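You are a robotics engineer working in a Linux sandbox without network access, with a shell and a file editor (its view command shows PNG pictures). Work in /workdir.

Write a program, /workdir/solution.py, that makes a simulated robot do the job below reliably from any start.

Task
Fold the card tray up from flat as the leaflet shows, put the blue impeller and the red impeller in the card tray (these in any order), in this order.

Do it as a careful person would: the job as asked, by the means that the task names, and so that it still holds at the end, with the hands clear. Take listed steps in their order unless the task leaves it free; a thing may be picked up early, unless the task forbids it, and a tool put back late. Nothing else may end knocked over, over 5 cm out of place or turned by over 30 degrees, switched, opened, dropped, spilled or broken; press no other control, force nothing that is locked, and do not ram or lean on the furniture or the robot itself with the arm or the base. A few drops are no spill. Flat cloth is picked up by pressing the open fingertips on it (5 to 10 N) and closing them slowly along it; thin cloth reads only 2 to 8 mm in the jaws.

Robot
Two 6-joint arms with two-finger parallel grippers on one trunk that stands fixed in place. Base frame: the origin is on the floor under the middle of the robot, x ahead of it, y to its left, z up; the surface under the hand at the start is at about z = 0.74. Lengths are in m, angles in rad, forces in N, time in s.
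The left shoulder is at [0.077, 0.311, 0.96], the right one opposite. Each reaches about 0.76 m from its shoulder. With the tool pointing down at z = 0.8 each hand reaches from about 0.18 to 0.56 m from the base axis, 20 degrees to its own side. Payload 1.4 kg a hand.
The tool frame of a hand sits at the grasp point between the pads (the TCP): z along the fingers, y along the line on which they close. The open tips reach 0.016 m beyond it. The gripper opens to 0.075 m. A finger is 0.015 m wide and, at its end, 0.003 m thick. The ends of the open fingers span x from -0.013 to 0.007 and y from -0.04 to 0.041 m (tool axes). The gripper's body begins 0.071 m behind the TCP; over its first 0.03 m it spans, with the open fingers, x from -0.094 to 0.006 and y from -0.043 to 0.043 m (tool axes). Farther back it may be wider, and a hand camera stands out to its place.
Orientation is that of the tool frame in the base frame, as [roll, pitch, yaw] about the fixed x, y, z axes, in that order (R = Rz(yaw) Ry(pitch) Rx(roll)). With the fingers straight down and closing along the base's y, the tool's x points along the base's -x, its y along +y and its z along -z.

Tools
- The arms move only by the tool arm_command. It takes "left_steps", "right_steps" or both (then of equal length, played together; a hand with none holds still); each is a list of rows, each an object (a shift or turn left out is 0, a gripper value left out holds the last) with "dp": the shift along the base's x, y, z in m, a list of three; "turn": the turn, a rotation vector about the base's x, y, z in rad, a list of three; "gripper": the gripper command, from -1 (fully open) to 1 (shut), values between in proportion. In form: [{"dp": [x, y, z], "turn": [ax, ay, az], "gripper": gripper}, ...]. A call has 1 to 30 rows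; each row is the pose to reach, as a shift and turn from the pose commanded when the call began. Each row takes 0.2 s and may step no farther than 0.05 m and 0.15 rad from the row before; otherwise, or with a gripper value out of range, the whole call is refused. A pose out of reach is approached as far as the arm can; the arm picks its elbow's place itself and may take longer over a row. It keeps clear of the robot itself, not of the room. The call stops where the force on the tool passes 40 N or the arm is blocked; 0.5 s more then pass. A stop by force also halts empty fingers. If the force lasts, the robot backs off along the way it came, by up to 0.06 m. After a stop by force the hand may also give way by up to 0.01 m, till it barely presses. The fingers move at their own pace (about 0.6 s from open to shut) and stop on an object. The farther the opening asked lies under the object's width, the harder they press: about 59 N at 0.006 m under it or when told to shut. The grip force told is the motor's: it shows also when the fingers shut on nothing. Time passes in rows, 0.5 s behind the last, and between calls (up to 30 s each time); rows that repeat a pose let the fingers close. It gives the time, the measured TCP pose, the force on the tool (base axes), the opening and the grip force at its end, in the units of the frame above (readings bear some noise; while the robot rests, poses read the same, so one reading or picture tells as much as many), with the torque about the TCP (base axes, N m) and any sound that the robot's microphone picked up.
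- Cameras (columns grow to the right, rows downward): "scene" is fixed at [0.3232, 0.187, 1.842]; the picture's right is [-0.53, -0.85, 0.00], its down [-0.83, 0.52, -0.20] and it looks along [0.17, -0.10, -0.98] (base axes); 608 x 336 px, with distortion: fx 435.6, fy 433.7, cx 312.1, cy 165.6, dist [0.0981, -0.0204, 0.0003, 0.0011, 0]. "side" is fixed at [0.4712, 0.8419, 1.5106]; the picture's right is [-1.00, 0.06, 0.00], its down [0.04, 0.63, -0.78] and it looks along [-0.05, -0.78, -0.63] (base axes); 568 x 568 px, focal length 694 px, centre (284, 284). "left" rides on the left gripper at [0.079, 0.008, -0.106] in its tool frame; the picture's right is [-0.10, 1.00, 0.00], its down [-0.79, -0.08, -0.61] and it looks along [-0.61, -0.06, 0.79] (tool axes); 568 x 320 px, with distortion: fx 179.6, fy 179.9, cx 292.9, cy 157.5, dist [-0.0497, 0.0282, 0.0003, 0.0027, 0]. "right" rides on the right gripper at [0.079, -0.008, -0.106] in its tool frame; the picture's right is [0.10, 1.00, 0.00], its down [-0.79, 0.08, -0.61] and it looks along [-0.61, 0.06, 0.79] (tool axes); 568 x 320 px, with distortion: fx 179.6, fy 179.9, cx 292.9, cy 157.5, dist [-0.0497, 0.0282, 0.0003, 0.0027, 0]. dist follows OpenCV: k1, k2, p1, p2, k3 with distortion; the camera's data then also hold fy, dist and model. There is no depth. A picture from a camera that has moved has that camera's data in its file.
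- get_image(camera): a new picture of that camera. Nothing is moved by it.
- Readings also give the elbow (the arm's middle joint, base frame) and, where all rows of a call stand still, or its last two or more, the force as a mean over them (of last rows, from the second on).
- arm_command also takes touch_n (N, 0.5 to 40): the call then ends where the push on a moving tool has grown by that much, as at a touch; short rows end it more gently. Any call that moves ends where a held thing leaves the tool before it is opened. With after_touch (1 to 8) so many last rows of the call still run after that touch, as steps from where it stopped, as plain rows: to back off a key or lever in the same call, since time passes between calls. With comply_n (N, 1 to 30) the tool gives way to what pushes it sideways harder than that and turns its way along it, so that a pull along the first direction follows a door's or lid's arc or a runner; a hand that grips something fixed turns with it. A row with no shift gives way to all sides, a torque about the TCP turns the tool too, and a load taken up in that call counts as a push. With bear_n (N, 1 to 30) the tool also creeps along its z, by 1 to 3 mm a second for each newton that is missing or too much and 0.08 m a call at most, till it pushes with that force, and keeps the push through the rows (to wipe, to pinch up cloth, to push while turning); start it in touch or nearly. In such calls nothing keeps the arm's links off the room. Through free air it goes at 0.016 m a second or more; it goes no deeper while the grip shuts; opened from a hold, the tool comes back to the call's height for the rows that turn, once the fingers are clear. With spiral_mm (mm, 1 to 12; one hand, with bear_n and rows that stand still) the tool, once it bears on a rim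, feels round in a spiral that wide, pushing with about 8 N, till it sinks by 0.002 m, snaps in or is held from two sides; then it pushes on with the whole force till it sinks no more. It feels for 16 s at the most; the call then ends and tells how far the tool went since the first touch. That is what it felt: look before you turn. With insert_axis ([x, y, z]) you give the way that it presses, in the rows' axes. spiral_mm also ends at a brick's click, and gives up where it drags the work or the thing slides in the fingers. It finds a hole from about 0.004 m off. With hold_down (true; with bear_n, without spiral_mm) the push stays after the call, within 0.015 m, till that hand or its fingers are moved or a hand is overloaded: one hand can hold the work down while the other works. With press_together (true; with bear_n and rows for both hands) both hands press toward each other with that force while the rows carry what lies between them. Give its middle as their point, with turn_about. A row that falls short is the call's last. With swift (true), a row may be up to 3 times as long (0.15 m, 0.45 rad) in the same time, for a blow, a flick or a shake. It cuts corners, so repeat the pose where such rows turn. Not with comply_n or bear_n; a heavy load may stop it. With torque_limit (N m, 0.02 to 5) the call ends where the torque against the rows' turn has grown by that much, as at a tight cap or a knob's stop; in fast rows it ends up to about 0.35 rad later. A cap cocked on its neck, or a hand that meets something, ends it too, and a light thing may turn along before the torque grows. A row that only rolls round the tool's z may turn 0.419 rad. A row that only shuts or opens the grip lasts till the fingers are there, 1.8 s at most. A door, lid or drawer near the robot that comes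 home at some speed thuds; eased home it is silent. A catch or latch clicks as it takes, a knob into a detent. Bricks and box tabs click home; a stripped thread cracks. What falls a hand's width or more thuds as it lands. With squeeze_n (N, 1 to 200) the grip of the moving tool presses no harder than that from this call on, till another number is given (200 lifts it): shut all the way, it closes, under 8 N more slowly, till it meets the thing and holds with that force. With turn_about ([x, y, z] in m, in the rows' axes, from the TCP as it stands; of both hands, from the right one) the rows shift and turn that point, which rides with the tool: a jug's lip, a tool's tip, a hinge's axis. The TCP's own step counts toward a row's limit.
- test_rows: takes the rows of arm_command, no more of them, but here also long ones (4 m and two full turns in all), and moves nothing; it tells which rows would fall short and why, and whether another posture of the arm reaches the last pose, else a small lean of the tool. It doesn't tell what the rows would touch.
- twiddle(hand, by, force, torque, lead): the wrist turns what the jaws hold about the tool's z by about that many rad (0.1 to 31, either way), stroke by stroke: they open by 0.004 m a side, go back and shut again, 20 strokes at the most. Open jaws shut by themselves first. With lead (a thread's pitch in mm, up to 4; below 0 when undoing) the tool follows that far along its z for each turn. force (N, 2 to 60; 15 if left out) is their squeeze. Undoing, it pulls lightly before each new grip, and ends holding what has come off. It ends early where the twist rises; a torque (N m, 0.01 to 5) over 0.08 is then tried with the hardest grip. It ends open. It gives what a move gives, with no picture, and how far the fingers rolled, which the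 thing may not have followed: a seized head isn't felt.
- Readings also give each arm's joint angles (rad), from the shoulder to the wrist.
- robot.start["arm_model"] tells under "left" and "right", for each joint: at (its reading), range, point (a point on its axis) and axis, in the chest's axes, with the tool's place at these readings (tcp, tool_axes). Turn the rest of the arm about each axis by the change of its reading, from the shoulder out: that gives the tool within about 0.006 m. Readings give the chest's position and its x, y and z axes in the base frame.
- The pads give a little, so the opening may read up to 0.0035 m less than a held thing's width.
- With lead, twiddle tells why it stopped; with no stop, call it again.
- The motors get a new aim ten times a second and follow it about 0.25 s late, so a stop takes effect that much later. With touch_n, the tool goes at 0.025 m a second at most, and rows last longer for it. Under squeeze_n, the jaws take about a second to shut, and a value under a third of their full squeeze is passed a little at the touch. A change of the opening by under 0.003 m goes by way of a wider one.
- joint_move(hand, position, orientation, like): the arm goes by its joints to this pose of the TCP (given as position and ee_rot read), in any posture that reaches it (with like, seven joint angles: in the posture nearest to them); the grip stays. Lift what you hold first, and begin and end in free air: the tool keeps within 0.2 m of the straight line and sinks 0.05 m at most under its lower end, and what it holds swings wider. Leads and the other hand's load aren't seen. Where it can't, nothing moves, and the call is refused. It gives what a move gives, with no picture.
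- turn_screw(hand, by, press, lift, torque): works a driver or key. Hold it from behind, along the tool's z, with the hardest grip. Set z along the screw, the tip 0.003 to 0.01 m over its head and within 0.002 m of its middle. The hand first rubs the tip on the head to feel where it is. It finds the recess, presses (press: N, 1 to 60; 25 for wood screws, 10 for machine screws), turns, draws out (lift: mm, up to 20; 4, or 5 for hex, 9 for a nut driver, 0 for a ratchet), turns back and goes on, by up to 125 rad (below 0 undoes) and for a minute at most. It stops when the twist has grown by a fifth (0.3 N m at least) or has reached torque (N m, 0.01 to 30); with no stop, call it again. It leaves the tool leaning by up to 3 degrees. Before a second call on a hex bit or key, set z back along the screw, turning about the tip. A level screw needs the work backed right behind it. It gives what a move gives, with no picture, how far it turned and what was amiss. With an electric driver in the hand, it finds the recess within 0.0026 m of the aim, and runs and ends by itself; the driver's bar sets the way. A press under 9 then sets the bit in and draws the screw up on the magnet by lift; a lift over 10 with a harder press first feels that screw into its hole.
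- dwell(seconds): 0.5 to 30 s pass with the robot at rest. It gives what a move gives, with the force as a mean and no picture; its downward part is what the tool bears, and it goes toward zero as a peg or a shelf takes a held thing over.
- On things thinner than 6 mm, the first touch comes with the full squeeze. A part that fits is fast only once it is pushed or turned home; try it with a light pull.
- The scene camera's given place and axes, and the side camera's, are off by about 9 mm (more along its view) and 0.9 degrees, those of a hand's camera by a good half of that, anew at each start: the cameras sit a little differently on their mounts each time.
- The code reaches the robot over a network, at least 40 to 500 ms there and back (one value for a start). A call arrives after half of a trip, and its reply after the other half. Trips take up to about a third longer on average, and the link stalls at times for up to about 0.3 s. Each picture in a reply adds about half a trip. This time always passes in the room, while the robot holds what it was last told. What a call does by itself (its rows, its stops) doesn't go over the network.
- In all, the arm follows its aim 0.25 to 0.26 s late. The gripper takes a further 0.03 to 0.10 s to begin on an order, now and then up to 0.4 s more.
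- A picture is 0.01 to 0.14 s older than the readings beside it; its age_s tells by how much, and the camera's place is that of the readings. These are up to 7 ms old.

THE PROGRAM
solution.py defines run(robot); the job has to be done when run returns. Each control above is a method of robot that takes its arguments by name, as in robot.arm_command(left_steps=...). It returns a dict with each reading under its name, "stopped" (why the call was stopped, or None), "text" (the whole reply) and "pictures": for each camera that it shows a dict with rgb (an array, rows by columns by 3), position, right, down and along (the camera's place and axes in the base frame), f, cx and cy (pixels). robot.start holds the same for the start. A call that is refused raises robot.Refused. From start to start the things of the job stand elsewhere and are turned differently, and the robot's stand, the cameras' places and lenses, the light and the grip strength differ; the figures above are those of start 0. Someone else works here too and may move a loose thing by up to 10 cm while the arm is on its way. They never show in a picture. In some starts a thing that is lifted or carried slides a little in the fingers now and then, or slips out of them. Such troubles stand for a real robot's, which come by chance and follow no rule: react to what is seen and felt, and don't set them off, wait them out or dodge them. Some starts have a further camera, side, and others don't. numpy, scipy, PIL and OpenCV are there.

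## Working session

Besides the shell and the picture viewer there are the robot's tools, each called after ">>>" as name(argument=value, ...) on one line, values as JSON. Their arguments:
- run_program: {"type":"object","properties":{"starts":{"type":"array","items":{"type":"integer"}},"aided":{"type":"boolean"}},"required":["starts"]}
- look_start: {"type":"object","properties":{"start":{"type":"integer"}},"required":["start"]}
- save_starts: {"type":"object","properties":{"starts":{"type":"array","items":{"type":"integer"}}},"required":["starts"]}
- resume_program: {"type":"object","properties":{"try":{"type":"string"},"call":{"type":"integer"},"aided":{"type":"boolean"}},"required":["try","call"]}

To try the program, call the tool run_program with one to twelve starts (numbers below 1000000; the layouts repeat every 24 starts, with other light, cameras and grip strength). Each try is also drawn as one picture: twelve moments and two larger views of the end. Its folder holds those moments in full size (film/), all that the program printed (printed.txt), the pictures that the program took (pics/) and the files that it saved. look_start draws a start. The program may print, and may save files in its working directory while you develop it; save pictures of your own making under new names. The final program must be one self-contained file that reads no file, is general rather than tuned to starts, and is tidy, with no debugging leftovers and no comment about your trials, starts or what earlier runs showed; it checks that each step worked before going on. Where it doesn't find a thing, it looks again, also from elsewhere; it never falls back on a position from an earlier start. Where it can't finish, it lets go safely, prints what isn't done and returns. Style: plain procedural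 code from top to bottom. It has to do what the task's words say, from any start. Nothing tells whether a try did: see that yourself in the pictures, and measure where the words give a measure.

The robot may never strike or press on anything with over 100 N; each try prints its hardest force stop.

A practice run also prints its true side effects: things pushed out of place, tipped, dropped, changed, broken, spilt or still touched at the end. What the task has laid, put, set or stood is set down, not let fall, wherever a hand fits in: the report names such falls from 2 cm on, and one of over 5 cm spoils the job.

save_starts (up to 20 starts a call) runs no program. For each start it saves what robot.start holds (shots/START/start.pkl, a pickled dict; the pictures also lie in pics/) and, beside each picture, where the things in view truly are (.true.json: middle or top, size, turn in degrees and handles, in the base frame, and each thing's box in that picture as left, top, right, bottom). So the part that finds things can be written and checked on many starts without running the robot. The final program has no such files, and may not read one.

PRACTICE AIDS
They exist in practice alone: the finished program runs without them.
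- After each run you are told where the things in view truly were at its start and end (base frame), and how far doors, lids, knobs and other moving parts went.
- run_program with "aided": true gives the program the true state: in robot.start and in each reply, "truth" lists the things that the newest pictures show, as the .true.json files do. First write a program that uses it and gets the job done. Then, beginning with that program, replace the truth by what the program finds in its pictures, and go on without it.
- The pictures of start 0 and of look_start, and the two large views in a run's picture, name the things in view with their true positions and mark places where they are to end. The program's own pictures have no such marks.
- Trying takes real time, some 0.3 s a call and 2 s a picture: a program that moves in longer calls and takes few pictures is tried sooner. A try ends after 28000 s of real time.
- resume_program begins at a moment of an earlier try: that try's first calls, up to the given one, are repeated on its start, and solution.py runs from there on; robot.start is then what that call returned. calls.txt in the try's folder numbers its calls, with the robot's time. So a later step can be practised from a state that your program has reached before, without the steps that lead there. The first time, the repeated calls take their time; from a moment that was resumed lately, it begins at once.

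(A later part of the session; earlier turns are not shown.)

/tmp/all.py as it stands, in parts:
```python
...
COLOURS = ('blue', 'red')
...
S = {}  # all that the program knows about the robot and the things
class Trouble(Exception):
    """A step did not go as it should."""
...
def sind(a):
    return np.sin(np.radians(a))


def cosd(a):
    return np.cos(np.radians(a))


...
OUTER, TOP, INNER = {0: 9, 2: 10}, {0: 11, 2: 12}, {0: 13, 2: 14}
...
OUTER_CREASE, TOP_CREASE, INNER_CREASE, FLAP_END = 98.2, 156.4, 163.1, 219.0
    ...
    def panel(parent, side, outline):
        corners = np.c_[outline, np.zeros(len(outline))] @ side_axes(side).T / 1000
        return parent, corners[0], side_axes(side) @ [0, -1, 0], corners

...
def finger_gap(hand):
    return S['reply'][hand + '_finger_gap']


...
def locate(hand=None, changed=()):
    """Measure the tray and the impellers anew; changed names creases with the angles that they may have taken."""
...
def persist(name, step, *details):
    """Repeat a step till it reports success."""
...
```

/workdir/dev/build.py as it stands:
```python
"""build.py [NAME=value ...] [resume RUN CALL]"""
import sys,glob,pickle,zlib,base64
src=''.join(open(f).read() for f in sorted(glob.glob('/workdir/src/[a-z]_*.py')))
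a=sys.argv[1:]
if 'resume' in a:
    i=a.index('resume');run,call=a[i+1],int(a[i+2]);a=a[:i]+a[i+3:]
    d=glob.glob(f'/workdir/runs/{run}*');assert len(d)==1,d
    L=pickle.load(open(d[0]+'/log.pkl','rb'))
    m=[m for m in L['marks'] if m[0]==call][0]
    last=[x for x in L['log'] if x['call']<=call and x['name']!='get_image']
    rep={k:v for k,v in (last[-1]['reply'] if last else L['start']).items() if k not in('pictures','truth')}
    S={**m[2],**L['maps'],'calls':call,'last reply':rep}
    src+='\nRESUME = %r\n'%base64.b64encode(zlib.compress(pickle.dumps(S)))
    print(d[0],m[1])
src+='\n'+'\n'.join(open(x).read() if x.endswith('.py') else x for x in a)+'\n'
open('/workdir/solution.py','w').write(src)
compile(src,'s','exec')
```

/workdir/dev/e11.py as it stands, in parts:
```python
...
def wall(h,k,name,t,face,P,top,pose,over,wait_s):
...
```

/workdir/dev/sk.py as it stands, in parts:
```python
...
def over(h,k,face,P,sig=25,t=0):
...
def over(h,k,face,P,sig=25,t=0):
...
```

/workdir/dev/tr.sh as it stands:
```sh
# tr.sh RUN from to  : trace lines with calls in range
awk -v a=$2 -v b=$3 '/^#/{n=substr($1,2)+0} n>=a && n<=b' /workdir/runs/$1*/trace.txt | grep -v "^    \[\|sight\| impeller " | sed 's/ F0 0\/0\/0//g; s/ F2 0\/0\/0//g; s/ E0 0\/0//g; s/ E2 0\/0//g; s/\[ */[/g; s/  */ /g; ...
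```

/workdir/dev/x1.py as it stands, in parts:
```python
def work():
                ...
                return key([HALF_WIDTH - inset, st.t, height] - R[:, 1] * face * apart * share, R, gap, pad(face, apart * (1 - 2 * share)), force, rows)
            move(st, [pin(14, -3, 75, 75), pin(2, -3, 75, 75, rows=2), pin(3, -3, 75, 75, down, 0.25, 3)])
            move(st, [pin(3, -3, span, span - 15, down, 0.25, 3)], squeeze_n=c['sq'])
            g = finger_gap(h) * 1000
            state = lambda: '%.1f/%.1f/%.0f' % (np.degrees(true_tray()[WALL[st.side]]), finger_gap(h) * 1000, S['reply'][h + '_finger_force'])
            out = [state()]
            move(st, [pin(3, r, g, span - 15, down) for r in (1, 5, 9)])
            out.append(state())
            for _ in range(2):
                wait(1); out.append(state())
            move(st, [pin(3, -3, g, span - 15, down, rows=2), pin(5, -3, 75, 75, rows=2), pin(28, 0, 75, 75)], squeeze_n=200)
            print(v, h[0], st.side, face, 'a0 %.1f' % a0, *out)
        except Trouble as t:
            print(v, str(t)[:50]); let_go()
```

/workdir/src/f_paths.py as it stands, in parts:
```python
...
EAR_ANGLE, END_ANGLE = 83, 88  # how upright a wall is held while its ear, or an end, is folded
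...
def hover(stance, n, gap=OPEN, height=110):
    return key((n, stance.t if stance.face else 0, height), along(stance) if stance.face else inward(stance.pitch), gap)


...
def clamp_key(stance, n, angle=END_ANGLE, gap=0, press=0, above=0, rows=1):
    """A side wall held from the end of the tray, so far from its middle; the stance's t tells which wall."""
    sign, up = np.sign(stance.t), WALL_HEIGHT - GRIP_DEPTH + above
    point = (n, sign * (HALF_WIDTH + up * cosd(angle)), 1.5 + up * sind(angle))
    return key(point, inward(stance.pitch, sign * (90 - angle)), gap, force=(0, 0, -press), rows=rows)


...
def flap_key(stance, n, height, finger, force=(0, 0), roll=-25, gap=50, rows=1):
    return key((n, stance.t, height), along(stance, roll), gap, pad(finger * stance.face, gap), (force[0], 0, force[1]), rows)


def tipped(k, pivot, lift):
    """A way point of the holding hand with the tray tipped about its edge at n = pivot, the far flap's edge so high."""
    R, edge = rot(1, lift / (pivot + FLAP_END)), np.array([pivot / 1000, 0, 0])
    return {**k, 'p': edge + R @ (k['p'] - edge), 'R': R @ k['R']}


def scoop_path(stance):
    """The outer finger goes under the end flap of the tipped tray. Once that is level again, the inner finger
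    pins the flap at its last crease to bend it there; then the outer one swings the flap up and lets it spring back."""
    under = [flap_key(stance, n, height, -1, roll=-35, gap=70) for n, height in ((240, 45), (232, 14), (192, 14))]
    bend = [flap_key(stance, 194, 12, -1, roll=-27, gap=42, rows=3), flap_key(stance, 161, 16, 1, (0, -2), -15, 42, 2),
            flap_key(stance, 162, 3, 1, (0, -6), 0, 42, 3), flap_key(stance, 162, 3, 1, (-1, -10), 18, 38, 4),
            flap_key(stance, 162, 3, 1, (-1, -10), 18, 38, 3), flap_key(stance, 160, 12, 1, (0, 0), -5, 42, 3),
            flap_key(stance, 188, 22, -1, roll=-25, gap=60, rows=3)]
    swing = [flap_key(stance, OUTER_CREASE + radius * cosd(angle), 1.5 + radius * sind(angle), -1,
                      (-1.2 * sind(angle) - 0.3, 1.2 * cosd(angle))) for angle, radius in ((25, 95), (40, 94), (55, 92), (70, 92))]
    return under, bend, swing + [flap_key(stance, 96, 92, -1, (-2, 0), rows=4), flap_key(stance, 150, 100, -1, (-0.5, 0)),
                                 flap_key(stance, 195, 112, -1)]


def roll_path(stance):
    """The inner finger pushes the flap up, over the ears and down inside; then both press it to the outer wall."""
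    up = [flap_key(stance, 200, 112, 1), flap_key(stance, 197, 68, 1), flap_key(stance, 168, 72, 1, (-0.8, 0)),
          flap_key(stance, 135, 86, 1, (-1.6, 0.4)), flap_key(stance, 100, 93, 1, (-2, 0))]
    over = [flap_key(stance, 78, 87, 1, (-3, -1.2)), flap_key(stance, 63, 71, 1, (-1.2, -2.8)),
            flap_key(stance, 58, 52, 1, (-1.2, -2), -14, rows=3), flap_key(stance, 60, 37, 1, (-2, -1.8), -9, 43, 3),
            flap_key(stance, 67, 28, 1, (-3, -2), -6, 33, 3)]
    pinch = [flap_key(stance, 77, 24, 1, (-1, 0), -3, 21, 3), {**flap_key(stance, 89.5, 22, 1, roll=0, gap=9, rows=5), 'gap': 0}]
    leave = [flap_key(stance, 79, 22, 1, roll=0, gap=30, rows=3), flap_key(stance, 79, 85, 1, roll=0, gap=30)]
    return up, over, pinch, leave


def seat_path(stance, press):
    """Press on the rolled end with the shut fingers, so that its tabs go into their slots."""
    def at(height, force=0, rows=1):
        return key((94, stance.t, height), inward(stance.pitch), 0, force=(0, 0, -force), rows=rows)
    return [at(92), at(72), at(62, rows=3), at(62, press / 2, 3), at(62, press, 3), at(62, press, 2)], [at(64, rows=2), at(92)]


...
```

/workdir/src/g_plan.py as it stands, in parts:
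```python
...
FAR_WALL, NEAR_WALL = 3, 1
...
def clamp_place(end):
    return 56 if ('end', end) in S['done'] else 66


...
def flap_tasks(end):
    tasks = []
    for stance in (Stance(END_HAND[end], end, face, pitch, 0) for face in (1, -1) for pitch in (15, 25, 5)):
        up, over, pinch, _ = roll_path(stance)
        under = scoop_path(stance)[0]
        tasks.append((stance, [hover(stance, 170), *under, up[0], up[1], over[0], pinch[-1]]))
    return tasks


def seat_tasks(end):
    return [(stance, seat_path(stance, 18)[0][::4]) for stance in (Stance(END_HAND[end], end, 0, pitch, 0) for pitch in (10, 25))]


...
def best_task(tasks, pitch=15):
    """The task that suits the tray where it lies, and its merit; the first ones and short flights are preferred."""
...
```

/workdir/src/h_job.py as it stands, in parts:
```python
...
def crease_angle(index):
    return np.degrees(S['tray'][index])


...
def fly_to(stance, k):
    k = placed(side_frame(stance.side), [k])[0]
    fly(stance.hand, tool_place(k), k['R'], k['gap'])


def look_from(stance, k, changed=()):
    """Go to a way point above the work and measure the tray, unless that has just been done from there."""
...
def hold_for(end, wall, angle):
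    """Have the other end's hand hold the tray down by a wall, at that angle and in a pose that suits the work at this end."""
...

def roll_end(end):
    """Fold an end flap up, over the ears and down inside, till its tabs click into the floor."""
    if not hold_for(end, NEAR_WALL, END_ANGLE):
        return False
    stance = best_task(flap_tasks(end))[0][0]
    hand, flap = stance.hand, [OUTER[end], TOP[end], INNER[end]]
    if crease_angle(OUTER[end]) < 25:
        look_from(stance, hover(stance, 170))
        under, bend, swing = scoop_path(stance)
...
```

```bash
cd /workdir; python3 - <<'E'
s=open('src/f_paths.py').read()
s=s.replace('''flap_key(stance, 162, 3, 1, (-1, -10), 18, 38, 4),
            flap_key(stance, 162, 3, 1, (-1, -10), 18, 38, 3), flap_key(stance, 160, 12, 1, (0, 0), -5, 42, 3),
            flap_key(stance, 188, 22, -1, roll=-25, gap=60, rows=3)]''','''flap_key(stance, 162, 3, 1, (0, -8), 26, 42, 5),
            flap_key(stance, 162, 3, 1, (0, -8), 26, 42, 3), flap_key(stance, 160, 12, 1, (0, 0), 0, 42, 3),
            flap_key(stance, 195, 25, -1, roll=-25, gap=60, rows=3)]''')
i=s.index('def roll_path');j=s.index('def seat_path')
s=s[:i]+'''def roll_path(stance, outer=None):
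    """The inner finger pushes the flap up, over the ears and down inside; then both press it to the outer wall.

    A flap that has been rolled before stays curled; it is met according to the angle of its outer panel."""
    if outer is None:
        up = [flap_key(stance, 200, 112, 1), flap_key(stance, 197, 68, 1), flap_key(stance, 168, 72, 1, (-0.8, 0)),
              flap_key(stance, 135, 86, 1, (-1.6, 0.4)), flap_key(stance, 100, 93, 1, (-2, 0)),
              flap_key(stance, 78, 87, 1, (-3, -1.2)), flap_key(stance, 63, 71, 1, (-1.2, -2.8))]
    else:
        up = [flap_key(stance, 200, 112, 1)]
        up += [flap_key(stance, OUTER_CREASE + radius * cosd(angle), 1.5 + radius * sind(angle), 1, force) for angle, radius, force in
               ((outer + 15, 95, (0, 0)), (outer + 25, 73, (-0.5, 0)), (outer / 2 + 60, 71, (-1.2, -0.3)), (98, 70, (-1.8, -0.8)),
                (115, 69, (-1.8, -1.8)))]
    down = [flap_key(stance, 58, 52, 1, (-1.2, -2), -14, rows=3), flap_key(stance, 60, 37, 1, (-2, -1.8), -9, 43, 3),
            flap_key(stance, 67, 28, 1, (-3, -2), -6, 33, 3)]
    pinch = [flap_key(stance, 77, 24, 1, (-1, 0), -3, 21, 3), {**flap_key(stance, 89.5, 22, 1, roll=0, gap=9, rows=5), 'gap': 0}]
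    drag = [{**flap_key(stance, 89.5, height, 1, (0, -press), 0, 9, rows), 'gap': 0} for height, press, rows in ((22, 0, 3), (17, 16, 5))]
    leave = [flap_key(stance, 79, 20, 1, roll=0, gap=30, rows=3), flap_key(stance, 79, 85, 1, roll=0, gap=30)]
    return up, down, pinch, drag, leave


'''+s[j:]
open('src/f_paths.py','w').write(s)
s=open('src/g_plan.py').read()
s=s.replace("up, over, pinch, _ = roll_path(stance)\n        under = scoop_path(stance)[0]","up, _, pinch, _, _ = roll_path(stance)\n        under, bend, _ = scoop_path(stance)").replace("*under, up[0], up[1], over[0], pinch[-1]]","*under, bend[3], up[0], up[1], up[-2], pinch[-1]]")
open('src/g_plan.py','w').write(s)
s=open('src/h_job.py').read()
i=s.index('def roll_end')
s=s[:i]+'''def scoop(stance):
    """Swing up a flat end flap; the holding hand tips the tray so that a finger gets under it."""
    under, bend, swing = scoop_path(stance)
    holder, end = S['holder'], stance.side
    grip = clamp_key(holder, clamp_place(holder.side), 84)
    move(stance, under[:1], step=0.03)
    move(holder, [grip, tipped(grip, OUTER_CREASE if ('end', holder.side) in S['done'] else FLAP_END, 52)], step=0.006)
    move(stance, under[1:])
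    move(holder, [{**grip, 'rows': 4}, clamp_key(holder, clamp_place(holder.side), press=15)], step=0.006)
    move(stance, bend)
    move(stance, swing[:-1])
    move(stance, [swing[-1], roll_path(stance)[0][0]], step=0.025)
    S['tray'][[OUTER[end], TOP[end], INNER[end]]] = np.radians([36, 1, 27])
    locate(stance.hand, [(OUTER[end], np.arange(0, 61, 5))])


def seat(end):
    """Press on top of a rolled end till both tabs have clicked."""
    stance = best_task(seat_tasks(end))[0][0]
    fly_to(stance, seat_path(stance, 0)[0][0])
    for t, force in ((0, 12), (30, 16), (-30, 16)):
        for keys in seat_path(stance._replace(t=t), force):
            move(stance, keys)
        if S['clicks'] >= 2:
            break


def roll_end(end):
    """Fold an end flap up, over the ears and down inside, till its tabs click into the floor."""
    if not hold_for(end, NEAR_WALL, END_ANGLE):
        return False
    stance = best_task(flap_tasks(end))[0][0]
    hand, flap = stance.hand, [OUTER[end], TOP[end], INNER[end]]
    curled = crease_angle(TOP[end]) + crease_angle(INNER[end]) > 60
    look_from(stance, hover(stance, 170))
    if not curled and crease_angle(OUTER[end]) < 25:
        scoop(stance)
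        if crease_angle(OUTER[end]) < 25:
            return False
    up, down, pinch_keys, drag, leave = roll_path(stance, crease_angle(OUTER[end]) if curled else None)
    S['clicks'] = 0
    move(stance, up[:1], step=0.025)
    move(stance, up[1:])
    move(stance, down)
    move(stance, pinch_keys)
    home = 0.004 < finger_gap(hand) < 0.012
    if home and DRAG():
        move(stance, drag, squeeze_n=8)
    move(stance, leave[:1], squeeze_n=200)
    move(stance, leave[1:] + [hover(stance, 150)], step=0.025)
    S['tray'][flap] = np.radians([90, 80, 100] if S['clicks'] else [40, 42, 52])
    locate(hand, [(OUTER[end], np.arange(20, 96, 5))])
    if crease_angle(OUTER[end]) < 80:
        return False
    S['tray'][flap] = np.radians([90, 80, 100])
    if S['clicks'] < 2:
        seat(end)
    return True
'''
open('src/h_job.py','w').write(s)
E
cat > dev/x4.py <<'E'
whole_move = move
def DRAG():
    return S['tried']['end', 0] != 1 or ('end', 0) in S['done']
def move(stance, keys, **options):
    import inspect
    if inspect.stack()[1].function == 'roll_end' and len(keys) > 2 and S['tried']['end', 0] == 2 and ('end', 0) not in S['done']:
        for k in keys:
            whole_move(stance, [k], **options)
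    else:
        whole_move(stance, keys, **options)
def work():
    for end in (0, 2):
        S['tried']['end', end] = 0
        for _ in range(3):
            S['tried']['end', end] += 1
            if roll_end(end):
                S['done'].add(('end', end))
                break
        else:
            raise Trouble('x')
    for colour in COLOURS:
        S['tried'][colour] = 8
        persist(colour, put_in, colour)
E
python3 dev/build.py dev/x4.py resume 042_start16 276
```

```text
/workdir/runs/042_start16 ('end', 0)
```

>>> resume_program(try="042_start16", call=276, aided=true)

```text
start 16: the program ran to its end; ended at 522 s after 60 calls; force stops 0; side effects: none; picture: runs/045_start16/film.png
truly, at the start (base frame, m): card tray middle [0.452, 0.013, 0.741], turned 90.0 degrees; blue impeller middle [0.731, -0.324, 0.763], turned 85.0 degrees; card tray inside top [0.448, 0.013, 0.743], turned 90.0 degrees; red impeller middle [0.301, 0.288, 0.763], turned 134.0 degrees; card tray right back ear middle [0.362, 0.135, 0.741], turned to 0.0 degrees (shut 90.0, open 0.0); card tray right wall top middle [0.451, 0.173, 0.741], turned to 0.0 degrees (shut 90.0, open 0.0); card tray right outer wall middle [0.451, 0.141, 0.741], turned to 0.0 degrees (shut 90.0, open 0.0); card tray right inner wall middle [0.45, 0.205, 0.741], turned to 0.0 degrees (shut 90.0, open 0.0); card tray back wall middle [0.361, 0.013, 0.741], turned to 0.0 degrees (shut 90.0, open 0.0); card tray right front ear middle [0.54, 0.136, 0.741], turned to 0.0 degrees (shut 90.0, open 0.0); new disc middle [0.46, 0.39, 0.748], turned -82.0 degrees; card tray left back ear middle [0.363, -0.11, 0.741], turned to 0.0 degrees (shut 90.0, open 0.0); card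 tray front wall middle [0.542, 0.014, 0.741], turned to 0.0 degrees (shut 90.0, open 0.0); card tray left outer wall middle [0.453, -0.114, 0.741], turned to 0.0 degrees (shut 90.0, open 0.0); card tray left wall top middle [0.453, -0.147, 0.741], turned to 0.0 degrees (shut 90.0, open 0.0); card tray left inner wall middle [0.453, -0.178, 0.741], turned to 0.0 degrees (shut 90.0, open 0.0)
truly, at the end (base frame, m): card tray middle [0.389, -0.035, 0.741], turned 98.0 degrees; blue impeller middle [0.731, -0.324, 0.763], turned 85.0 degrees; card tray inside top [0.385, -0.036, 0.743], turned 98.0 degrees; red impeller middle [0.301, 0.288, 0.763], turned 134.0 degrees; new disc middle [0.46, 0.39, 0.748], turned -82.0 degrees; scrap tray middle [0.465, 0.56, 0.752], turned -90.0 degrees; card tray left inner wall middle [0.417, -0.225, 0.743], turned to 1.0 degrees (shut 90.0, open 0.0); card tray left back ear middle [0.361, -0.144, 0.775], turned to 71.2 degrees (shut 90.0, open 0.0); card tray left wall top middle [0.412, -0.193, 0.742], turned to 1.0 degrees (shut 90.0, open 0.0); card tray left outer wall middle [0.408, -0.161, 0.742], turned to 0.4 degrees (shut 90.0, open 0.0); card tray right wall top middle [0.37, 0.099, 0.79], turned to 32.0 degrees (shut 90.0, open 0.0)
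truly, parts that move: card tray right back ear turns from 90 (shut) to 0 (open) degrees: 0 at the start, 0 to 90.1 on the way, 86 at the end; card tray right wall top turns from 90 (shut) to 0 (open) degrees: 0 at the start, 0 to 60 on the way, 32 at the end; card tray right outer wall turns from 90 (shut) to 0 (open) degrees: 0 at the start, 0 to 90.5 on the way, 50.8 at the end; card tray right inner wall turns from 90 (shut) to 0 (open) degrees: 0 at the start, 0 to 123.5 on the way, 70.1 at the end; card tray back wall turns from 90 (shut) to 0 (open) degrees: 0 at the start, 0 to 88.7 on the way, 74.4 at the end; card tray right front ear turns from 90 (shut) to 0 (open) degrees: 0 at the start, 0 to 108 on the way, 85.5 at the end; card tray left back ear turns from 90 (shut) to 0 (open) degrees: 0 at the start, 0 to 85.1 on the way, 71.2 at the end; card tray front wall turns from 90 (shut) to 0 (open) degrees: 0 at the start, 0 to 88.4 on the way, 86.6 at the end
Not done: x
t 522 9 {('up', 1): 5, ('up', 3): 3, ('end', 0): 3}
```

```bash
cd /workdir; bash dev/tr.sh 045_start16 284 420 190 | sed 's/@[0-9,.-]* //g; s/ E2 [0-9?]*.[0-9?]*//g; s/ F2 [01].[01].[01]//g' | cut -c1-140
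```

```text
#284 t440 l [192 0 14] err [1 0 -4] F [1 0 1] gap 69.9/0 W 79/86 E0 86/86 F2 3/1/1
#285 t442 r [-66 63 33] err [-2 -1 -3] F [0 0 -14] gap 2.0/52 W 88/86 E0 86/86 F0 11/5/5
#286 t449 l [195 0 25] err [7 2 -3] F [-2 0 -1] gap 59.7/1 W 88/86 E0 86/86 F0 2/3/29
#287 t453 l [150 0 100] err [-1 1 -2] F [0 0 1] gap 49.9/0 W 88/86 E0 86/86 F0 48/3/29
#288 t454 l [200 0 112] err [0 -1 -3] F [0 0 0] gap 49.9/0 W 88/86 E0 86/86 F0 31/1/24
#291 t454 LOOK W 88/86 E0 86/86 F0 31/1/24 | true W 88/86 E0 86/86 F0 31/1/24
#292 t456 l [200 0 112] err [0 5 -7] F [2 1 3] gap 49.9/0 W 88/86 E0 86/86 F0 31/1/24
#293 t460 l [63 0 71] err [1 -1 -3] F [-1 0 -3] gap 49.9/0 W 88/85 E0 90/90 F0 90/26/67
#294 t462 l [67 0 28] err [-7 -1 3] F [-2 0 -3] gap 33.3/1 W 88/85 E0 90/90 F0 90/22/122
#295 t465 l [90 0 22] err [-4 -4 3] F [0 0 -2] gap 8.1/43 W 88/86 E0 90/90 F0 90/56/124
#296 t466 l [79 0 20] err [-7 -5 2] F [0 0 -1] gap 30.2/1 W 88/86 E0 90/90 F0 89/43/118
#297 t468 l [150 0 110] err [0 0 -1] F [0 0 -1] gap 75.1/0 W 88/85 E0 86/86 F0 50/25/70
#300 t468 LOOK W 88/85 E0 86/86 F0 50/25/70 | true W 88/85 E0 86/86 F0 50/25/70
#301 t469 r [-66 63 33] err [-1 3 -3] F [-1 0 -13] gap 2.0/52 W 88/85 E0 86/86 F0 50/25/70
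#302 t471 l [200 0 112] err [-2 0 1] F [1 0 2] gap 49.9/0 W 88/85 E0 86/86 F0 50/25/70
#303 t472 l [138 0 88] err [1 0 -3] F [0 0 0] gap 49.9/0 W 88/85 E0 86/86 F0 50/25/70
#304 t474 l [116 0 72] err [-2 -1 -1] F [0 0 1] gap 49.9/0 W 88/85 E0 86/86 F0 51/25/70
#305 t474 l [104 0 72] err [-4 -1 -1] F [0 0 0] gap 49.9/0 W 88/85 E0 87/86 F0 60/26/74
#306 t476 l [88 0 71] err [-5 0 0] F [0 0 1] gap 49.9/0 W 88/85 E0 87/86 F0 65/28/78
#307 t477 l [69 0 64] err [-2 1 -3] F [-1 0 -1] gap 49.9/0 W 88/85 E0 87/86 F0 67/31/87
#308 t478 l [58 0 52] err [-4 1 1] F [-1 0 -2] gap 50.2/1 W 88/88 E0 89/108 F0 81/31/88
 ** ['stopped in row 3 (left hand): the held thing left the tool; the commanded pose is now the measured one']
#311 t482 l [60 0 37] err [-3 3 1] F [-1 0 -2] gap 42.9/1 W 88/88 E0 89/89 F0 84/34/101
#312 t483 l [67 0 28] err [-4 3 2] F [-2 -1 -3] gap 33.1/1 W 88/87 E0 90/90 F0 90/38/108
#313 t485 l [90 0 22] err [-2 1 3] F [0 0 -1] gap 8.1/46 W 88/87 E0 90/90 F0 90/56/124
#314 t488 l [90 0 17] err [-2 2 -7] F [2 1 -11] gap 9.0/10 W 88/87 E0 90/90 F0 90/60/120
#315 t489 l [79 0 20] err [-2 3 -4] F [1 0 2] gap 30.2/1 W 89/87 E0 90/90 F0 90/48/118
#316 t491 l [150 0 110] err [1 2 1] F [0 0 0] gap 74.8/0 W 88/87 E0 86/86 F0 52/31/70
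#319 t491 LOOK W 88/87 E0 86/86 F0 52/31/70 | true W 88/87 E0 86/86 F0 52/31/70
#320 t493 r [-66 63 33] err [-1 3 -3] F [0 0 -13] gap 2.0/52 W 88/87 E0 86/86 F0 52/31/70
#321 t494 l [200 0 112] err [1 0 2] F [-2 -1 -4] gap 49.6/0 W 88/87 E0 86/86 F0 52/31/70
#322 t497 l [69 0 64] err [-1 3 -2] F [-1 0 -3] gap 49.6/0 W 88/86 E0 87/87 F0 67/35/82
#323 t500 l [67 0 28] err [-4 2 1] F [-2 0 -2] gap 33.3/1 W 88/87 E0 90/90 F0 90/42/104
#324 t502 l [90 0 22] err [-1 0 3] F [0 0 -1] gap 8.1/51 W 89/87 E0 90/90 F0 90/57/123
#325 t505 l [90 0 17] err [-2 1 -6] F [1 1 -11] gap 9.3/10 W 89/87 E0 90/90 F0 90/60/120
#326 t506 l [79 0 20] err [-1 1 0] F [1 0 1] gap 30.2/1 W 89/87 E0 90/90 F0 90/49/117
#327 t508 l [150 0 110] err [0 4 0] F [0 0 1] gap 74.5/0 W 89/87 E0 86/86 F0 52/32/71
#330 t508 LOOK W 89/87 E0 86/86 F0 52/32/71 | true W 89/87 E0 86/86 F0 52/32/71
#334 t517 fly left W 74/87 E0 86/86 F0 51/32/70
#336 t522 fly right W ?/? E0 ?/? F0 ?/32/?
#336 t522 end; wall 220 s, cpu 2 s 22:08:34
```

```bash
cd /workdir; cat > dev/x5.py <<'E'
def each(stance, keys, **o):
    for k in keys:
        move(stance, [k], **o)
def roll_end(end):
    while not hold_for(end, NEAR_WALL, END_ANGLE):
        pass
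    stance = best_task(flap_tasks(end))[0][0]
    hand = stance.hand
    look_from(stance, hover(stance, 170))
    under, bend, swing = scoop_path(stance)
    holder = S['holder']
    grip = clamp_key(holder, clamp_place(holder.side), 84)
    move(stance, under[:1], step=0.03)
    move(holder, [grip, tipped(grip, OUTER_CREASE if ('end', holder.side) in S['done'] else FLAP_END, 52)], step=0.006)
    move(stance, under[1:])
    move(holder, [{**grip, 'rows': 4}, clamp_key(holder, clamp_place(holder.side), press=15)], step=0.006)
    move(stance, swing[:-1] + [flap_key(stance, 195, 112, -1), flap_key(stance, 214, 112, 1)])
    K = lambda *a, **k: flap_key(stance, *a, **k)
    S['clicks'] = 0
    move(stance, [K(210, 58, 1), K(172, 66, 1, (-0.8, 0)), K(135, 86, 1, (-1.6, 0.4)), K(100, 93, 1, (-2, 0))])
    move(stance, [K(78, 87, 1, (-3, -1.2)), K(63, 71, 1, (-1.2, -2.8))])
    move(stance, [K(58, 52, 1, (-1.2, -2), -14, rows=3), K(60, 37, 1, (-2, -1.8), -5, 50, 3)])
    each(stance, [K(67, 27, 1, (-1, -1), 6, 48, 3), K(75, 22, 1, (0, 0), 15, 40, 3), K(80, 22, 1, (0, 0), 15, 30, 3)])
    each(stance, [{**K(86, 23, 1, roll=10, gap=18, rows=4), 'gap': 0}, {**K(89.5, 24, 1, roll=0, gap=9, rows=4), 'gap': 0}])
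    home = 0.004 < finger_gap(hand) < 0.012
    if not home:
        each(stance, [{**K(89.5, 26, 1, roll=-12, gap=9, rows=4), 'gap': 0}, {**K(89.5, 24, 1, roll=0, gap=9, rows=4), 'gap': 0}])
    move(stance, [K(79, 22, 1, roll=0, gap=30, rows=3)])
    move(stance, [K(79, 85, 1, roll=0, gap=30), hover(stance, 150)], step=0.025)
    locate(hand)
    if crease_angle(OUTER[end]) < 80:
        return False
    if S['clicks'] < 2:
        seat(end)
    return True
def work():
    for end in (0, 2):
        if not roll_end(end):
            raise Trouble('x')
        S['done'].add(('end', end))
    for colour in COLOURS:
        S['tried'][colour] = 8
        persist(colour, put_in, colour)
E
python3 dev/build.py dev/x5.py resume 042_start16 276
cat > dev/fl.sh <<'E'
bash /workdir/dev/tr.sh $1 $2 $3 220 | grep -v "fly\|best_pose" | sed 's/ |.*//; s/@[0-9,.-]* //g; s/ E[02] [0-9?]*.[0-9?]*//g; s/ F2 -\?[0-3].[0-3].[0-3]$//g; s/ F0 90.[78].\/9. F2/ F2/; s/ W [0-9?]*.[0-9?]*//; s/ t[0-9]* / /' | cut -c1-130
E
```

```text
/workdir/runs/042_start16 ('end', 0)
```

>>> resume_program(try="042_start16", call=276, aided=true)

```text
start 16: the program ran to its end; ended at 477 s after 27 calls; force stops 0; side effects: none; picture: runs/046_start16/film.png
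truly, at the start (base frame, m): card tray middle [0.452, 0.013, 0.741], turned 90.0 degrees; blue impeller middle [0.731, -0.324, 0.763], turned 85.0 degrees; card tray inside top [0.448, 0.013, 0.743], turned 90.0 degrees; red impeller middle [0.301, 0.288, 0.763], turned 134.0 degrees; card tray right back ear middle [0.362, 0.135, 0.741], turned to 0.0 degrees (shut 90.0, open 0.0); card tray right wall top middle [0.451, 0.173, 0.741], turned to 0.0 degrees (shut 90.0, open 0.0); card tray right outer wall middle [0.451, 0.141, 0.741], turned to 0.0 degrees (shut 90.0, open 0.0); card tray right inner wall middle [0.45, 0.205, 0.741], turned to 0.0 degrees (shut 90.0, open 0.0); card tray back wall middle [0.361, 0.013, 0.741], turned to 0.0 degrees (shut 90.0, open 0.0); card tray right front ear middle [0.54, 0.136, 0.741], turned to 0.0 degrees (shut 90.0, open 0.0); new disc middle [0.46, 0.39, 0.748], turned -82.0 degrees; card tray left back ear middle [0.363, -0.11, 0.741], turned to 0.0 degrees (shut 90.0, open 0.0); card tray front wall middle [0.542, 0.014, 0.741], turned to 0.0 degrees (shut 90.0, open 0.0); card tray left outer wall middle [0.453, -0.114, 0.741], turned to 0.0 degrees (shut 90.0, open 0.0); card tray left wall top middle [0.453, -0.147, 0.741], turned to 0.0 degrees (shut 90.0, open 0.0); card tray left inner wall middle [0.453, -0.178, 0.741], turned to 0.0 degrees (shut 90.0, open 0.0)
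truly, at the end (base frame, m): card tray middle [0.388, -0.036, 0.741], turned 97.0 degrees; blue impeller middle [0.731, -0.324, 0.763], turned 85.0 degrees; card tray inside top [0.384, -0.037, 0.743], turned 97.0 degrees; red impeller middle [0.301, 0.288, 0.763], turned 134.0 degrees; new disc middle [0.46, 0.39, 0.748], turned -82.0 degrees; scrap tray middle [0.465, 0.56, 0.752], turned -90.0 degrees; card tray left inner wall middle [0.41, -0.227, 0.743], turned to 1.0 degrees (shut 90.0, open 0.0); card tray left wall top middle [0.406, -0.195, 0.742], turned to 1.1 degrees (shut 90.0, open 0.0); card tray left back ear middle [0.357, -0.142, 0.775], turned to 75.1 degrees (shut 90.0, open 0.0); card tray left outer wall middle [0.402, -0.163, 0.742], turned to 0.4 degrees (shut 90.0, open 0.0)
truly, parts that move: card tray right back ear turns from 90 (shut) to 0 (open) degrees: 0 at the start, 0 to 90 on the way, 86.1 at the end; card tray right wall top turns from 90 (shut) to 0 (open) degrees: 0 at the start, 0 to 99.4 on the way, 53 at the end; card tray right outer wall turns from 90 (shut) to 0 (open) degrees: 0 at the start, 0 to 90.5 on the way, 50.6 at the end; card tray right inner wall turns from 90 (shut) to 0 (open) degrees: 0 at the start, 0 to 120 on the way, 60.5 at the end; card tray back wall turns from 90 (shut) to 0 (open) degrees: 0 at the start, 0 to 88.2 on the way, 76.3 at the end; card tray right front ear turns from 90 (shut) to 0 (open) degrees: 0 at the start, 0 to 90.1 on the way, 85.5 at the end; card tray left back ear turns from 90 (shut) to 0 (open) degrees: 0 at the start, 0 to 85.1 on the way, 75.1 at the end; card tray front wall turns from 90 (shut) to 0 (open) degrees: 0 at the start, 0 to 86.1 on the way, 86 at the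 end
Not done: x
t 477 9 {('up', 1): 5, ('up', 3): 3}
```

```bash
cd /workdir; bash dev/fl.sh 046_start16 284 500
```

```text
#284 l [192 0 14] err [1 0 -4] F [1 0 1] gap 69.9/0
#285 r [-66 63 33] err [-3 0 -3] F [0 0 -14] gap 2.0/52 F0 11/6/5
#286 l [214 0 112] err [1 0 -4] F [0 0 0] gap 50.2/0 F0 38/1/1
#287 l [100 0 93] err [-6 -4 0] F [0 0 1] gap 49.9/0 F0 90/4/4
#288 l [63 0 71] err [2 -3 -5] F [-2 0 -3] gap 49.9/0 F0 90/76/10
#289 l [60 0 37] err [-15 -4 6] F [0 0 -2] gap 50.2/0 F0 90/99/17
#290 l [67 0 27] err [-17 -4 5] F [1 0 -2] gap 50.2/0 F0 90/99/31
#291 l [75 0 22] err [-14 -5 3] F [2 0 -1] gap 40.3/1 F0 90/99/47
#292 l [80 0 22] err [-9 -5 4] F [1 0 -2] gap 30.4/2 F0 90/99/59
#293 l [86 0 23] err [-5 -6 8] F [0 0 -2] gap 11.3/50 F0 90/62/118
#294 l [90 0 24] err [-5 -7 8] F [-1 0 -4] gap 8.4/35 F0 90/60/120
#295 l [79 0 22] err [-6 -5 5] F [1 0 -1] gap 30.4/0 F0 88/70/91
#296 l [150 0 110] err [2 0 -3] F [0 0 1] gap 75.1/0 F0 52/54/63
#299 LOOK F0 52/54/63
#303 end; wall 104 s, cpu 1 s 22:18:57
```

```bash
cd /workdir; python3 - <<'E'
s=open('dev/x5.py').read()
i=s.index("    home = 0.004");j=s.index("    move(stance, [K(79, 22")
s=s[:i]+'''    for _ in range(2):
        each(stance, [K(76, 24, 1, (0, 0), -4, 24, 3), K(76, 18, 1, (-1, -2), -6, 22, 2)])
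        each(stance, [K(83, 15, 1, (0, -3), -3, 15, 3), {**K(89.5, 15, 1, (0, -3), roll=0, gap=9, rows=4), 'gap': 0}])
        if S['clicks'] >= 2:
            break
'''+s[j:]
s=s.replace("K(79, 22, 1, roll=0, gap=30, rows=3)","K(79, 16, 1, roll=0, gap=30, rows=3)")
open('dev/x5.py','w').write(s)
E
python3 dev/build.py dev/x5.py resume 042_start16 276
```

```text
/workdir/runs/042_start16 ('end', 0)
```

>>> resume_program(try="042_start16", call=276, aided=true)

```text
start 16: the program ran to its end; ended at 644 s after 129 calls; force stops 0; side effects: none; picture: runs/047_start16/film.png
truly, at the start (base frame, m): card tray middle [0.452, 0.013, 0.741], turned 90.0 degrees; blue impeller middle [0.731, -0.324, 0.763], turned 85.0 degrees; card tray inside top [0.448, 0.013, 0.743], turned 90.0 degrees; red impeller middle [0.301, 0.288, 0.763], turned 134.0 degrees; card tray right back ear middle [0.362, 0.135, 0.741], turned to 0.0 degrees (shut 90.0, open 0.0); card tray right wall top middle [0.451, 0.173, 0.741], turned to 0.0 degrees (shut 90.0, open 0.0); card tray right outer wall middle [0.451, 0.141, 0.741], turned to 0.0 degrees (shut 90.0, open 0.0); card tray right inner wall middle [0.45, 0.205, 0.741], turned to 0.0 degrees (shut 90.0, open 0.0); card tray back wall middle [0.361, 0.013, 0.741], turned to 0.0 degrees (shut 90.0, open 0.0); card tray right front ear middle [0.54, 0.136, 0.741], turned to 0.0 degrees (shut 90.0, open 0.0); new disc middle [0.46, 0.39, 0.748], turned -82.0 degrees; card tray left back ear middle [0.363, -0.11, 0.741], turned to 0.0 degrees (shut 90.0, open 0.0); card tray front wall middle [0.542, 0.014, 0.741], turned to 0.0 degrees (shut 90.0, open 0.0); card tray left outer wall middle [0.453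, -0.114, 0.741], turned to 0.0 degrees (shut 90.0, open 0.0); card tray left wall top middle [0.453, -0.147, 0.741], turned to 0.0 degrees (shut 90.0, open 0.0); card tray left inner wall middle [0.453, -0.178, 0.741], turned to 0.0 degrees (shut 90.0, open 0.0)
truly, at the end (base frame, m): card tray middle [0.386, -0.026, 0.741], turned 96.0 degrees; blue impeller middle [0.388, -0.066, 0.766], turned 83.0 degrees; card tray inside top [0.382, -0.027, 0.743], turned 96.0 degrees; red impeller middle [0.387, -0.001, 0.766], turned 136.0 degrees; new disc middle [0.46, 0.39, 0.748], turned -82.0 degrees; scrap tray middle [0.465, 0.56, 0.752], turned -90.0 degrees; card tray left wall top middle [0.395, -0.121, 0.8], turned to 80.6 degrees (shut 90.0, open 0.0); card tray left outer wall middle [0.396, -0.124, 0.771], turned to 89.6 degrees (shut 90.0, open 0.0)
truly, parts that move: card tray right back ear turns from 90 (shut) to 0 (open) degrees: 0 at the start, 0 to 90.1 on the way, 89.5 at the end; card tray right wall top turns from 90 (shut) to 0 (open) degrees: 0 at the start, 0 to 99.5 on the way, 80.5 at the end; card tray right outer wall turns from 90 (shut) to 0 (open) degrees: 0 at the start, 0 to 90.5 on the way, 89.6 at the end; card tray right inner wall turns from 90 (shut) to 0 (open) degrees: 0 at the start, 0 to 119.9 on the way, 98.7 at the end; card tray back wall turns from 90 (shut) to 0 (open) degrees: 0 at the start, 0 to 88.6 on the way, 87.6 at the end; card tray right front ear turns from 90 (shut) to 0 (open) degrees: 0 at the start, 0 to 90.3 on the way, 89.5 at the end; card tray left back ear turns from 90 (shut) to 0 (open) degrees: 0 at the start, 0 to 90 on the way, 89.5 at the end; card tray front wall turns from 90 (shut) to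 0 (open) degrees: 0 at the start, 0 to 86.2 on the way, 86 at the end
put_in: the right hand does not hold the blue impeller
put_in: the right hand does not hold the blue impeller
t 643 13 {('up', 1): 5, ('up', 3): 3, 'blue': 12, 'red': 9}
```

```bash
cd /workdir; bash dev/fl.sh 047_start16 290 500
```

```text
#290 l [67 0 27] err [-16 -5 5] F [1 0 -2] gap 50.2/0 F0 90/100/32
#291 l [75 0 22] err [-15 -4 4] F [2 0 0] gap 40.3/1 F0 90/100/46
#292 l [80 0 22] err [-9 -5 2] F [1 0 -1] gap 31.0/6 F0 90/99/60
#293 l [86 0 23] err [-6 -6 7] F [1 0 -1] gap 11.0/48 F0 90/60/119
#294 l [90 0 24] err [-5 -7 6] F [0 0 -3] gap 8.4/34 F0 90/60/120
#295 l [76 0 24] err [-5 -3 2] F [1 0 0] gap 24.4/1 F0 88/69/91
#296 l [76 0 18] err [-3 0 1] F [0 0 -1] gap 23.8/0 F0 89/73/92
#297 l [83 0 15] err [-5 1 2] F [0 -1 -5] gap 15.7/4 F0 89/75/97
#298 l [90 0 15] err [-4 0 1] F [1 0 -4] gap 8.7/52 F0 90/75/105
#299 l [76 0 24] err [2 2 -3] F [0 0 0] gap 23.5/0 F0 90/76/104
#300 l [76 0 18] err [-3 1 -2] F [0 0 -1] gap 23.5/0 F0 90/76/103
#301 l [83 0 15] err [-1 4 -6] F [1 0 0] gap 14.5/1 F0 90/77/102
 ** ['heard: click, click']
#302 l [90 0 15] err [-5 4 -7] F [1 0 0] gap 8.4/52 F0 90/81/100
#303 l [79 0 16] err [2 5 -7] F [0 0 2] gap 30.4/0 F0 90/80/99
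#304 l [150 0 110] err [-1 2 1] F [0 -1 -2] gap 75.1/0 F0 90/80/99
#307 LOOK F0 90/80/99
#308 r [-66 68 33] err [1 1 0] F [0 0 1] gap 36.0/0 F0 90/80/99
#309 r [-66 81 93] err [1 -2 2] F [0 0 0] gap 36.0/0 F0 90/80/99
#314 LOOK F0 90/80/99
#315 l [56 64 78] err [2 2 3] F [0 0 -1] gap 42.0/0 F0 90/80/99
#316 l [56 63 33] err [3 2 -4] F [1 0 1] gap 2.0/52 F0 90/80/99
#317 l slide to [59 60 33] err [1 3 -4] F [1 0 2] gap 2.0/52 F0 90/80/99
#318 l [56 67 33] err [0 3 -3] F [0 -1 -7] gap 2.0/52 F0 90/80/99
#319 l [56 63 33] err [1 3 -4] F [1 0 -15] gap 2.0/52 F0 90/80/99
#323 LOOK F0 90/80/99
#324 r [-240 0 45] err [2 5 -3] F [-1 0 1] gap 69.9/0 F0 90/80/99
#325 l [62 65 40] err [4 1 -3] F [-1 0 0] gap 2.0/52 F0 90/80/99
#326 r [-192 0 14] err [-1 0 -2] F [0 0 0] gap 69.9/0 F0 90/80/99
#327 l [56 63 33] err [3 0 -4] F [0 0 -15] gap 2.0/52 F2 11/6/5
#328 r [-214 0 112] err [1 0 -1] F [0 0 0] gap 50.2/0 F2 39/1/1
#329 r [-100 0 93] err [5 1 3] F [1 0 0] gap 49.9/0 F2 90/4/3
#330 r [-63 0 71] err [1 0 -2] F [0 0 -1] gap 50.2/0 F2 90/69/12
#331 r [-60 0 37] err [13 -2 5] F [0 0 -1] gap 50.2/0 F2 90/99/16
#332 r [-67 0 27] err [13 -2 5] F [-1 -1 -3] gap 50.2/0 F2 90/100/31
#333 r [-75 0 22] err [11 -4 3] F [-2 0 -2] gap 40.3/1 F2 90/100/47
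#334 r [-80 0 22] err [6 -5 3] F [-1 0 -2] gap 30.4/4 F2 90/99/59
#335 r [-86 0 23] err [3 -5 8] F [-1 0 -2] gap 10.7/49 F2 90/61/119
#336 r [-90 0 24] err [1 -6 7] F [1 0 -3] gap 8.4/37 F2 90/60/120
#337 r [-76 0 24] err [2 -4 4] F [0 0 -2] gap 24.4/0 F2 88/68/90
#338 r [-76 0 18] err [2 -1 1] F [1 0 -1] gap 24.4/1 F2 88/74/88
#339 r [-83 0 15] err [2 -1 2] F [0 0 -3] gap 15.4/5 F2 89/74/98
#340 r [-90 0 15] err [2 -1 1] F [0 0 -3] gap 8.4/52 F2 90/72/108
#341 r [-76 0 24] err [1 -1 0] F [0 0 0] gap 24.4/0 F2 90/74/105
#342 r [-76 0 18] err [1 5 -4] F [0 0 1] gap 24.4/0 F2 90/75/104
#343 r [-83 0 15] err [-3 9 -8] F [0 0 0] gap 15.4/0 F2 90/75/104
#344 r [-90 0 15] err [1 9 -9] F [-1 0 1] gap 8.4/52 F2 90/78/102
#345 r [-79 0 16] err [-1 4 -6] F [0 0 1] gap 30.4/0 F2 90/78/101
#346 r [-150 0 110] err [0 0 1] F [0 0 -1] gap 75.1/0 F2 90/78/101
#349 LOOK F2 90/78/101
 ** ['heard: click, click']
#351 r [-94 0 62] err [1 0 0] F [0 0 -12] gap 0.0/37 F2 90/81/99
#352 r [-94 0 92] err [2 0 2] F [0 0 -2] gap 0.0/38 F2 90/81/99
#352 ==== STEP blue
#353 l [56 63 33] err [3 1 -3] F [-1 0 -2] gap 36.0/0 F2 90/81/99
#354 l [56 65 95] err [1 1 -1] F [0 0 0] gap 36.0/0 F2 90/81/99
#358 r pick to [-332 -305 70] err [-1 -1 1] F [0 -1 0] gap 44.1/0 F0 ?/?/? F2 90/81/99
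#359 r pick to [-332 -305 40] err [0 -5 9] F [0 0 0] gap 0.0/40 F0 ?/?/? F2 90/81/99
#363 LOOK F2 90/81/101
#363 ==== STEP blue
#366 r pick to [-337 -303 70] err [0 1 -1] F [0 -1 0] gap 43.8/0 F0 ?/?/? F2 90/81/99
#367 r pick to [-337 -303 40] err [1 0 1] F [0 0 1] gap 0.0/40 F0 ?/?/? F2 90/81/99
#371 LOOK F2 90/81/101
#371 ==== STEP blue
#374 r pick to [-336 -313 70] err [0 3 -3] F [0 -1 0] gap 43.8/0 F0 ?/?/? F2 90/81/99
#375 r pick to [-336 -313 40] err [0 0 1] F [0 0 0] gap 10.1/52 F0 ?/?/? F2 90/81/99
#376 r pick to [-336 -313 112] err [2 6 -14] F [0 0 1] gap 10.1/52 F0 ?/?/? F2 90/81/99
#377 r set_down to [-307 -122 112] err [1 5 -8] F [0 0 1] gap 10.1/52 F0 ?/80/99 F2 90/81/99
#378 r set_down to [-307 -122 38] err [0 0 3] F [0 -1 -1] gap 10.1/51 F0 ?/80/99 F2 90/81/99
#379 r set_down to [-307 -122 115] err [0 -1 1] F [0 0 0] gap 32.2/0 F0 ?/80/99 F2 90/81/99
#379 set down ('right', 'blue', np.float64(22.804140630149078), 62, array([0.54, -0.32]), 0)
#379 ==== -> False
#379 ==== STEP blue
#382 r pick to [-304 -129 68] err [-1 -3 1] F [0 -1 -2] gap 44.1/0 F0 ?/?/99 F2 90/81/99
#383 r pick to [-304 -129 38] err [-1 -1 -1] F [0 0 0] gap 10.4/52 F0 ?/?/99 F2 90/81/99
#384 r pick to [-304 -129 111] err [0 3 -5] F [0 0 1] gap 10.4/52 F0 ?/80/? F2 90/81/99
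#386 LOOK F2 90/81/99
#387 r set_down to [-36 0 111] err [4 2 -4] F [0 0 1] gap 10.4/52 F2 90/81/99
#388 r set_down to [-36 0 39] err [1 5 1] F [0 -1 -1] gap 10.4/52 F2 90/81/99
#389 r set_down to [-36 0 114] err [2 1 0] F [0 0 0] gap 31.6/0 F2 90/81/99
#389 set down ('right', 'blue', np.float64(14.916339091178722), 15, array([0.387, -0.065]), 3)
#392 LOOK F2 90/81/99
#392 ==== -> True
#392 ==== STEP red
#395 l pick to [328 50 68] err [1 2 -3] F [0 0 2] gap 44.1/0 F2 90/81/99
#396 l pick to [328 50 38] err [2 1 -1] F [-1 0 -1] gap 10.4/52 F2 90/81/99
#397 l pick to [328 50 111] err [3 2 -2] F [-1 0 0] gap 10.4/52 F2 90/81/99
#399 LOOK F2 90/81/99
#400 l set_down to [36 0 111] err [5 4 -8] F [1 1 4] gap 10.4/52 F2 90/81/99
#401 l set_down to [36 0 39] err [1 2 3] F [-1 -1 -3] gap 10.4/52 F2 90/81/99
#402 l set_down to [36 0 114] err [0 1 -3] F [0 0 1] gap 32.5/0 F2 90/81/99
#402 set down ('left', 'red', np.float64(-53.76750252234587), 15, array([0.379, 0.007]), 3)
#405 LOOK F2 90/81/99
#405 ==== -> True
#405 end; wall 428 s, cpu 4 s 22:27:31
```

View /workdir/runs/047_start16/film.png

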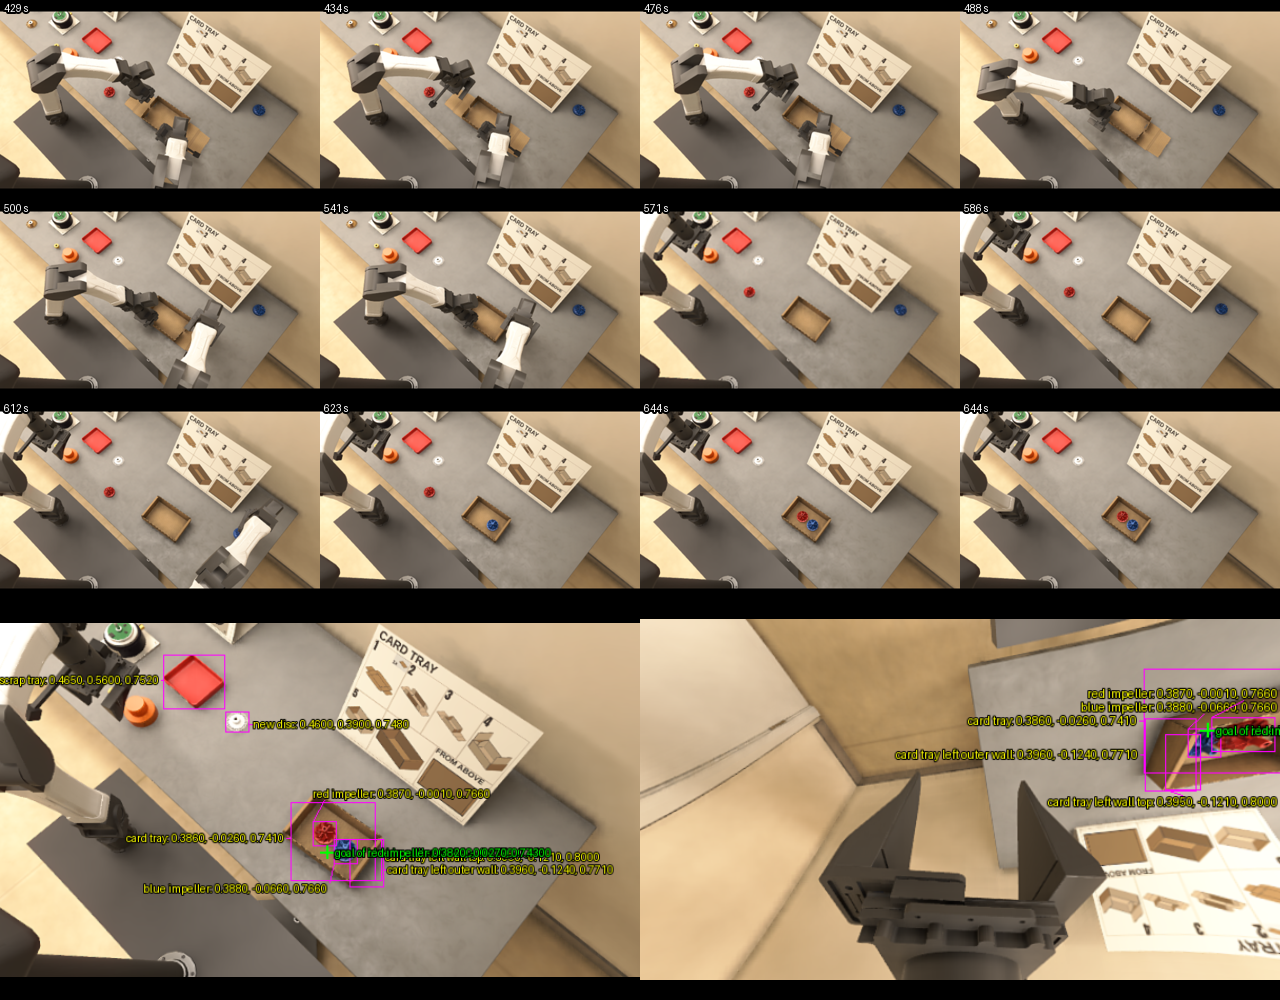

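```bash
cd /workdir; cat dev/pics.py; ls runs/047_start16/pics | grep right.png | tail -8
```

```text
"""pics.py RUN first last [camera] [scale] [cols]: crop of pictures around the tray"""
from load import *
load(globals())
run,a,b=sys.argv[1],int(sys.argv[2]),int(sys.argv[3]);cams=sys.argv[4].split(',');k=float(sys.argv[5]);cols=int(sys.argv[6])
focus=[float(x) for x in sys.argv[7].split(',')] if len(sys.argv)>7 else None
L=logs(run)[0][1];T=[]
for l in L['log']:
    if l['name']=='get_image' and a<=l['call']<=b and l['kw']['camera'] in cams:
        restore(globals(),L,l);c=l['kw']['camera'];v=make_view(c,l['reply']['pictures'][c]);im=v['rgb'][...,::-1]
        if c not in HANDS:
            n,t,r=focus or (0,0,240)
            u=project(v,np.r_[S['tray'][:2],TABLE+0.03]+rot(2,S['tray'][2])@[n/1000,t/1000,0]);w=r/1000*v['f'][0]/np.linalg.norm(v['p']-np.r_[S['tray'][:2],TABLE])
            im=cv2.getRectSubPix(np.ascontiguousarray(im),(int(2*w),int(1.5*w)),tuple(map(float,u)))
        im=cv2.resize(im,None,fx=k,fy=k,interpolation=cv2.INTER_CUBIC);cv2.putText(im,str(l['call']),(3,14),0,0.5,(0,0,255),1);T.append(im)
sheet(T,cols);print(len(T),T[0].shape)
364_right.png
391_right.png
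401_right.png
410_right.png
418_right.png
426_right.png
```

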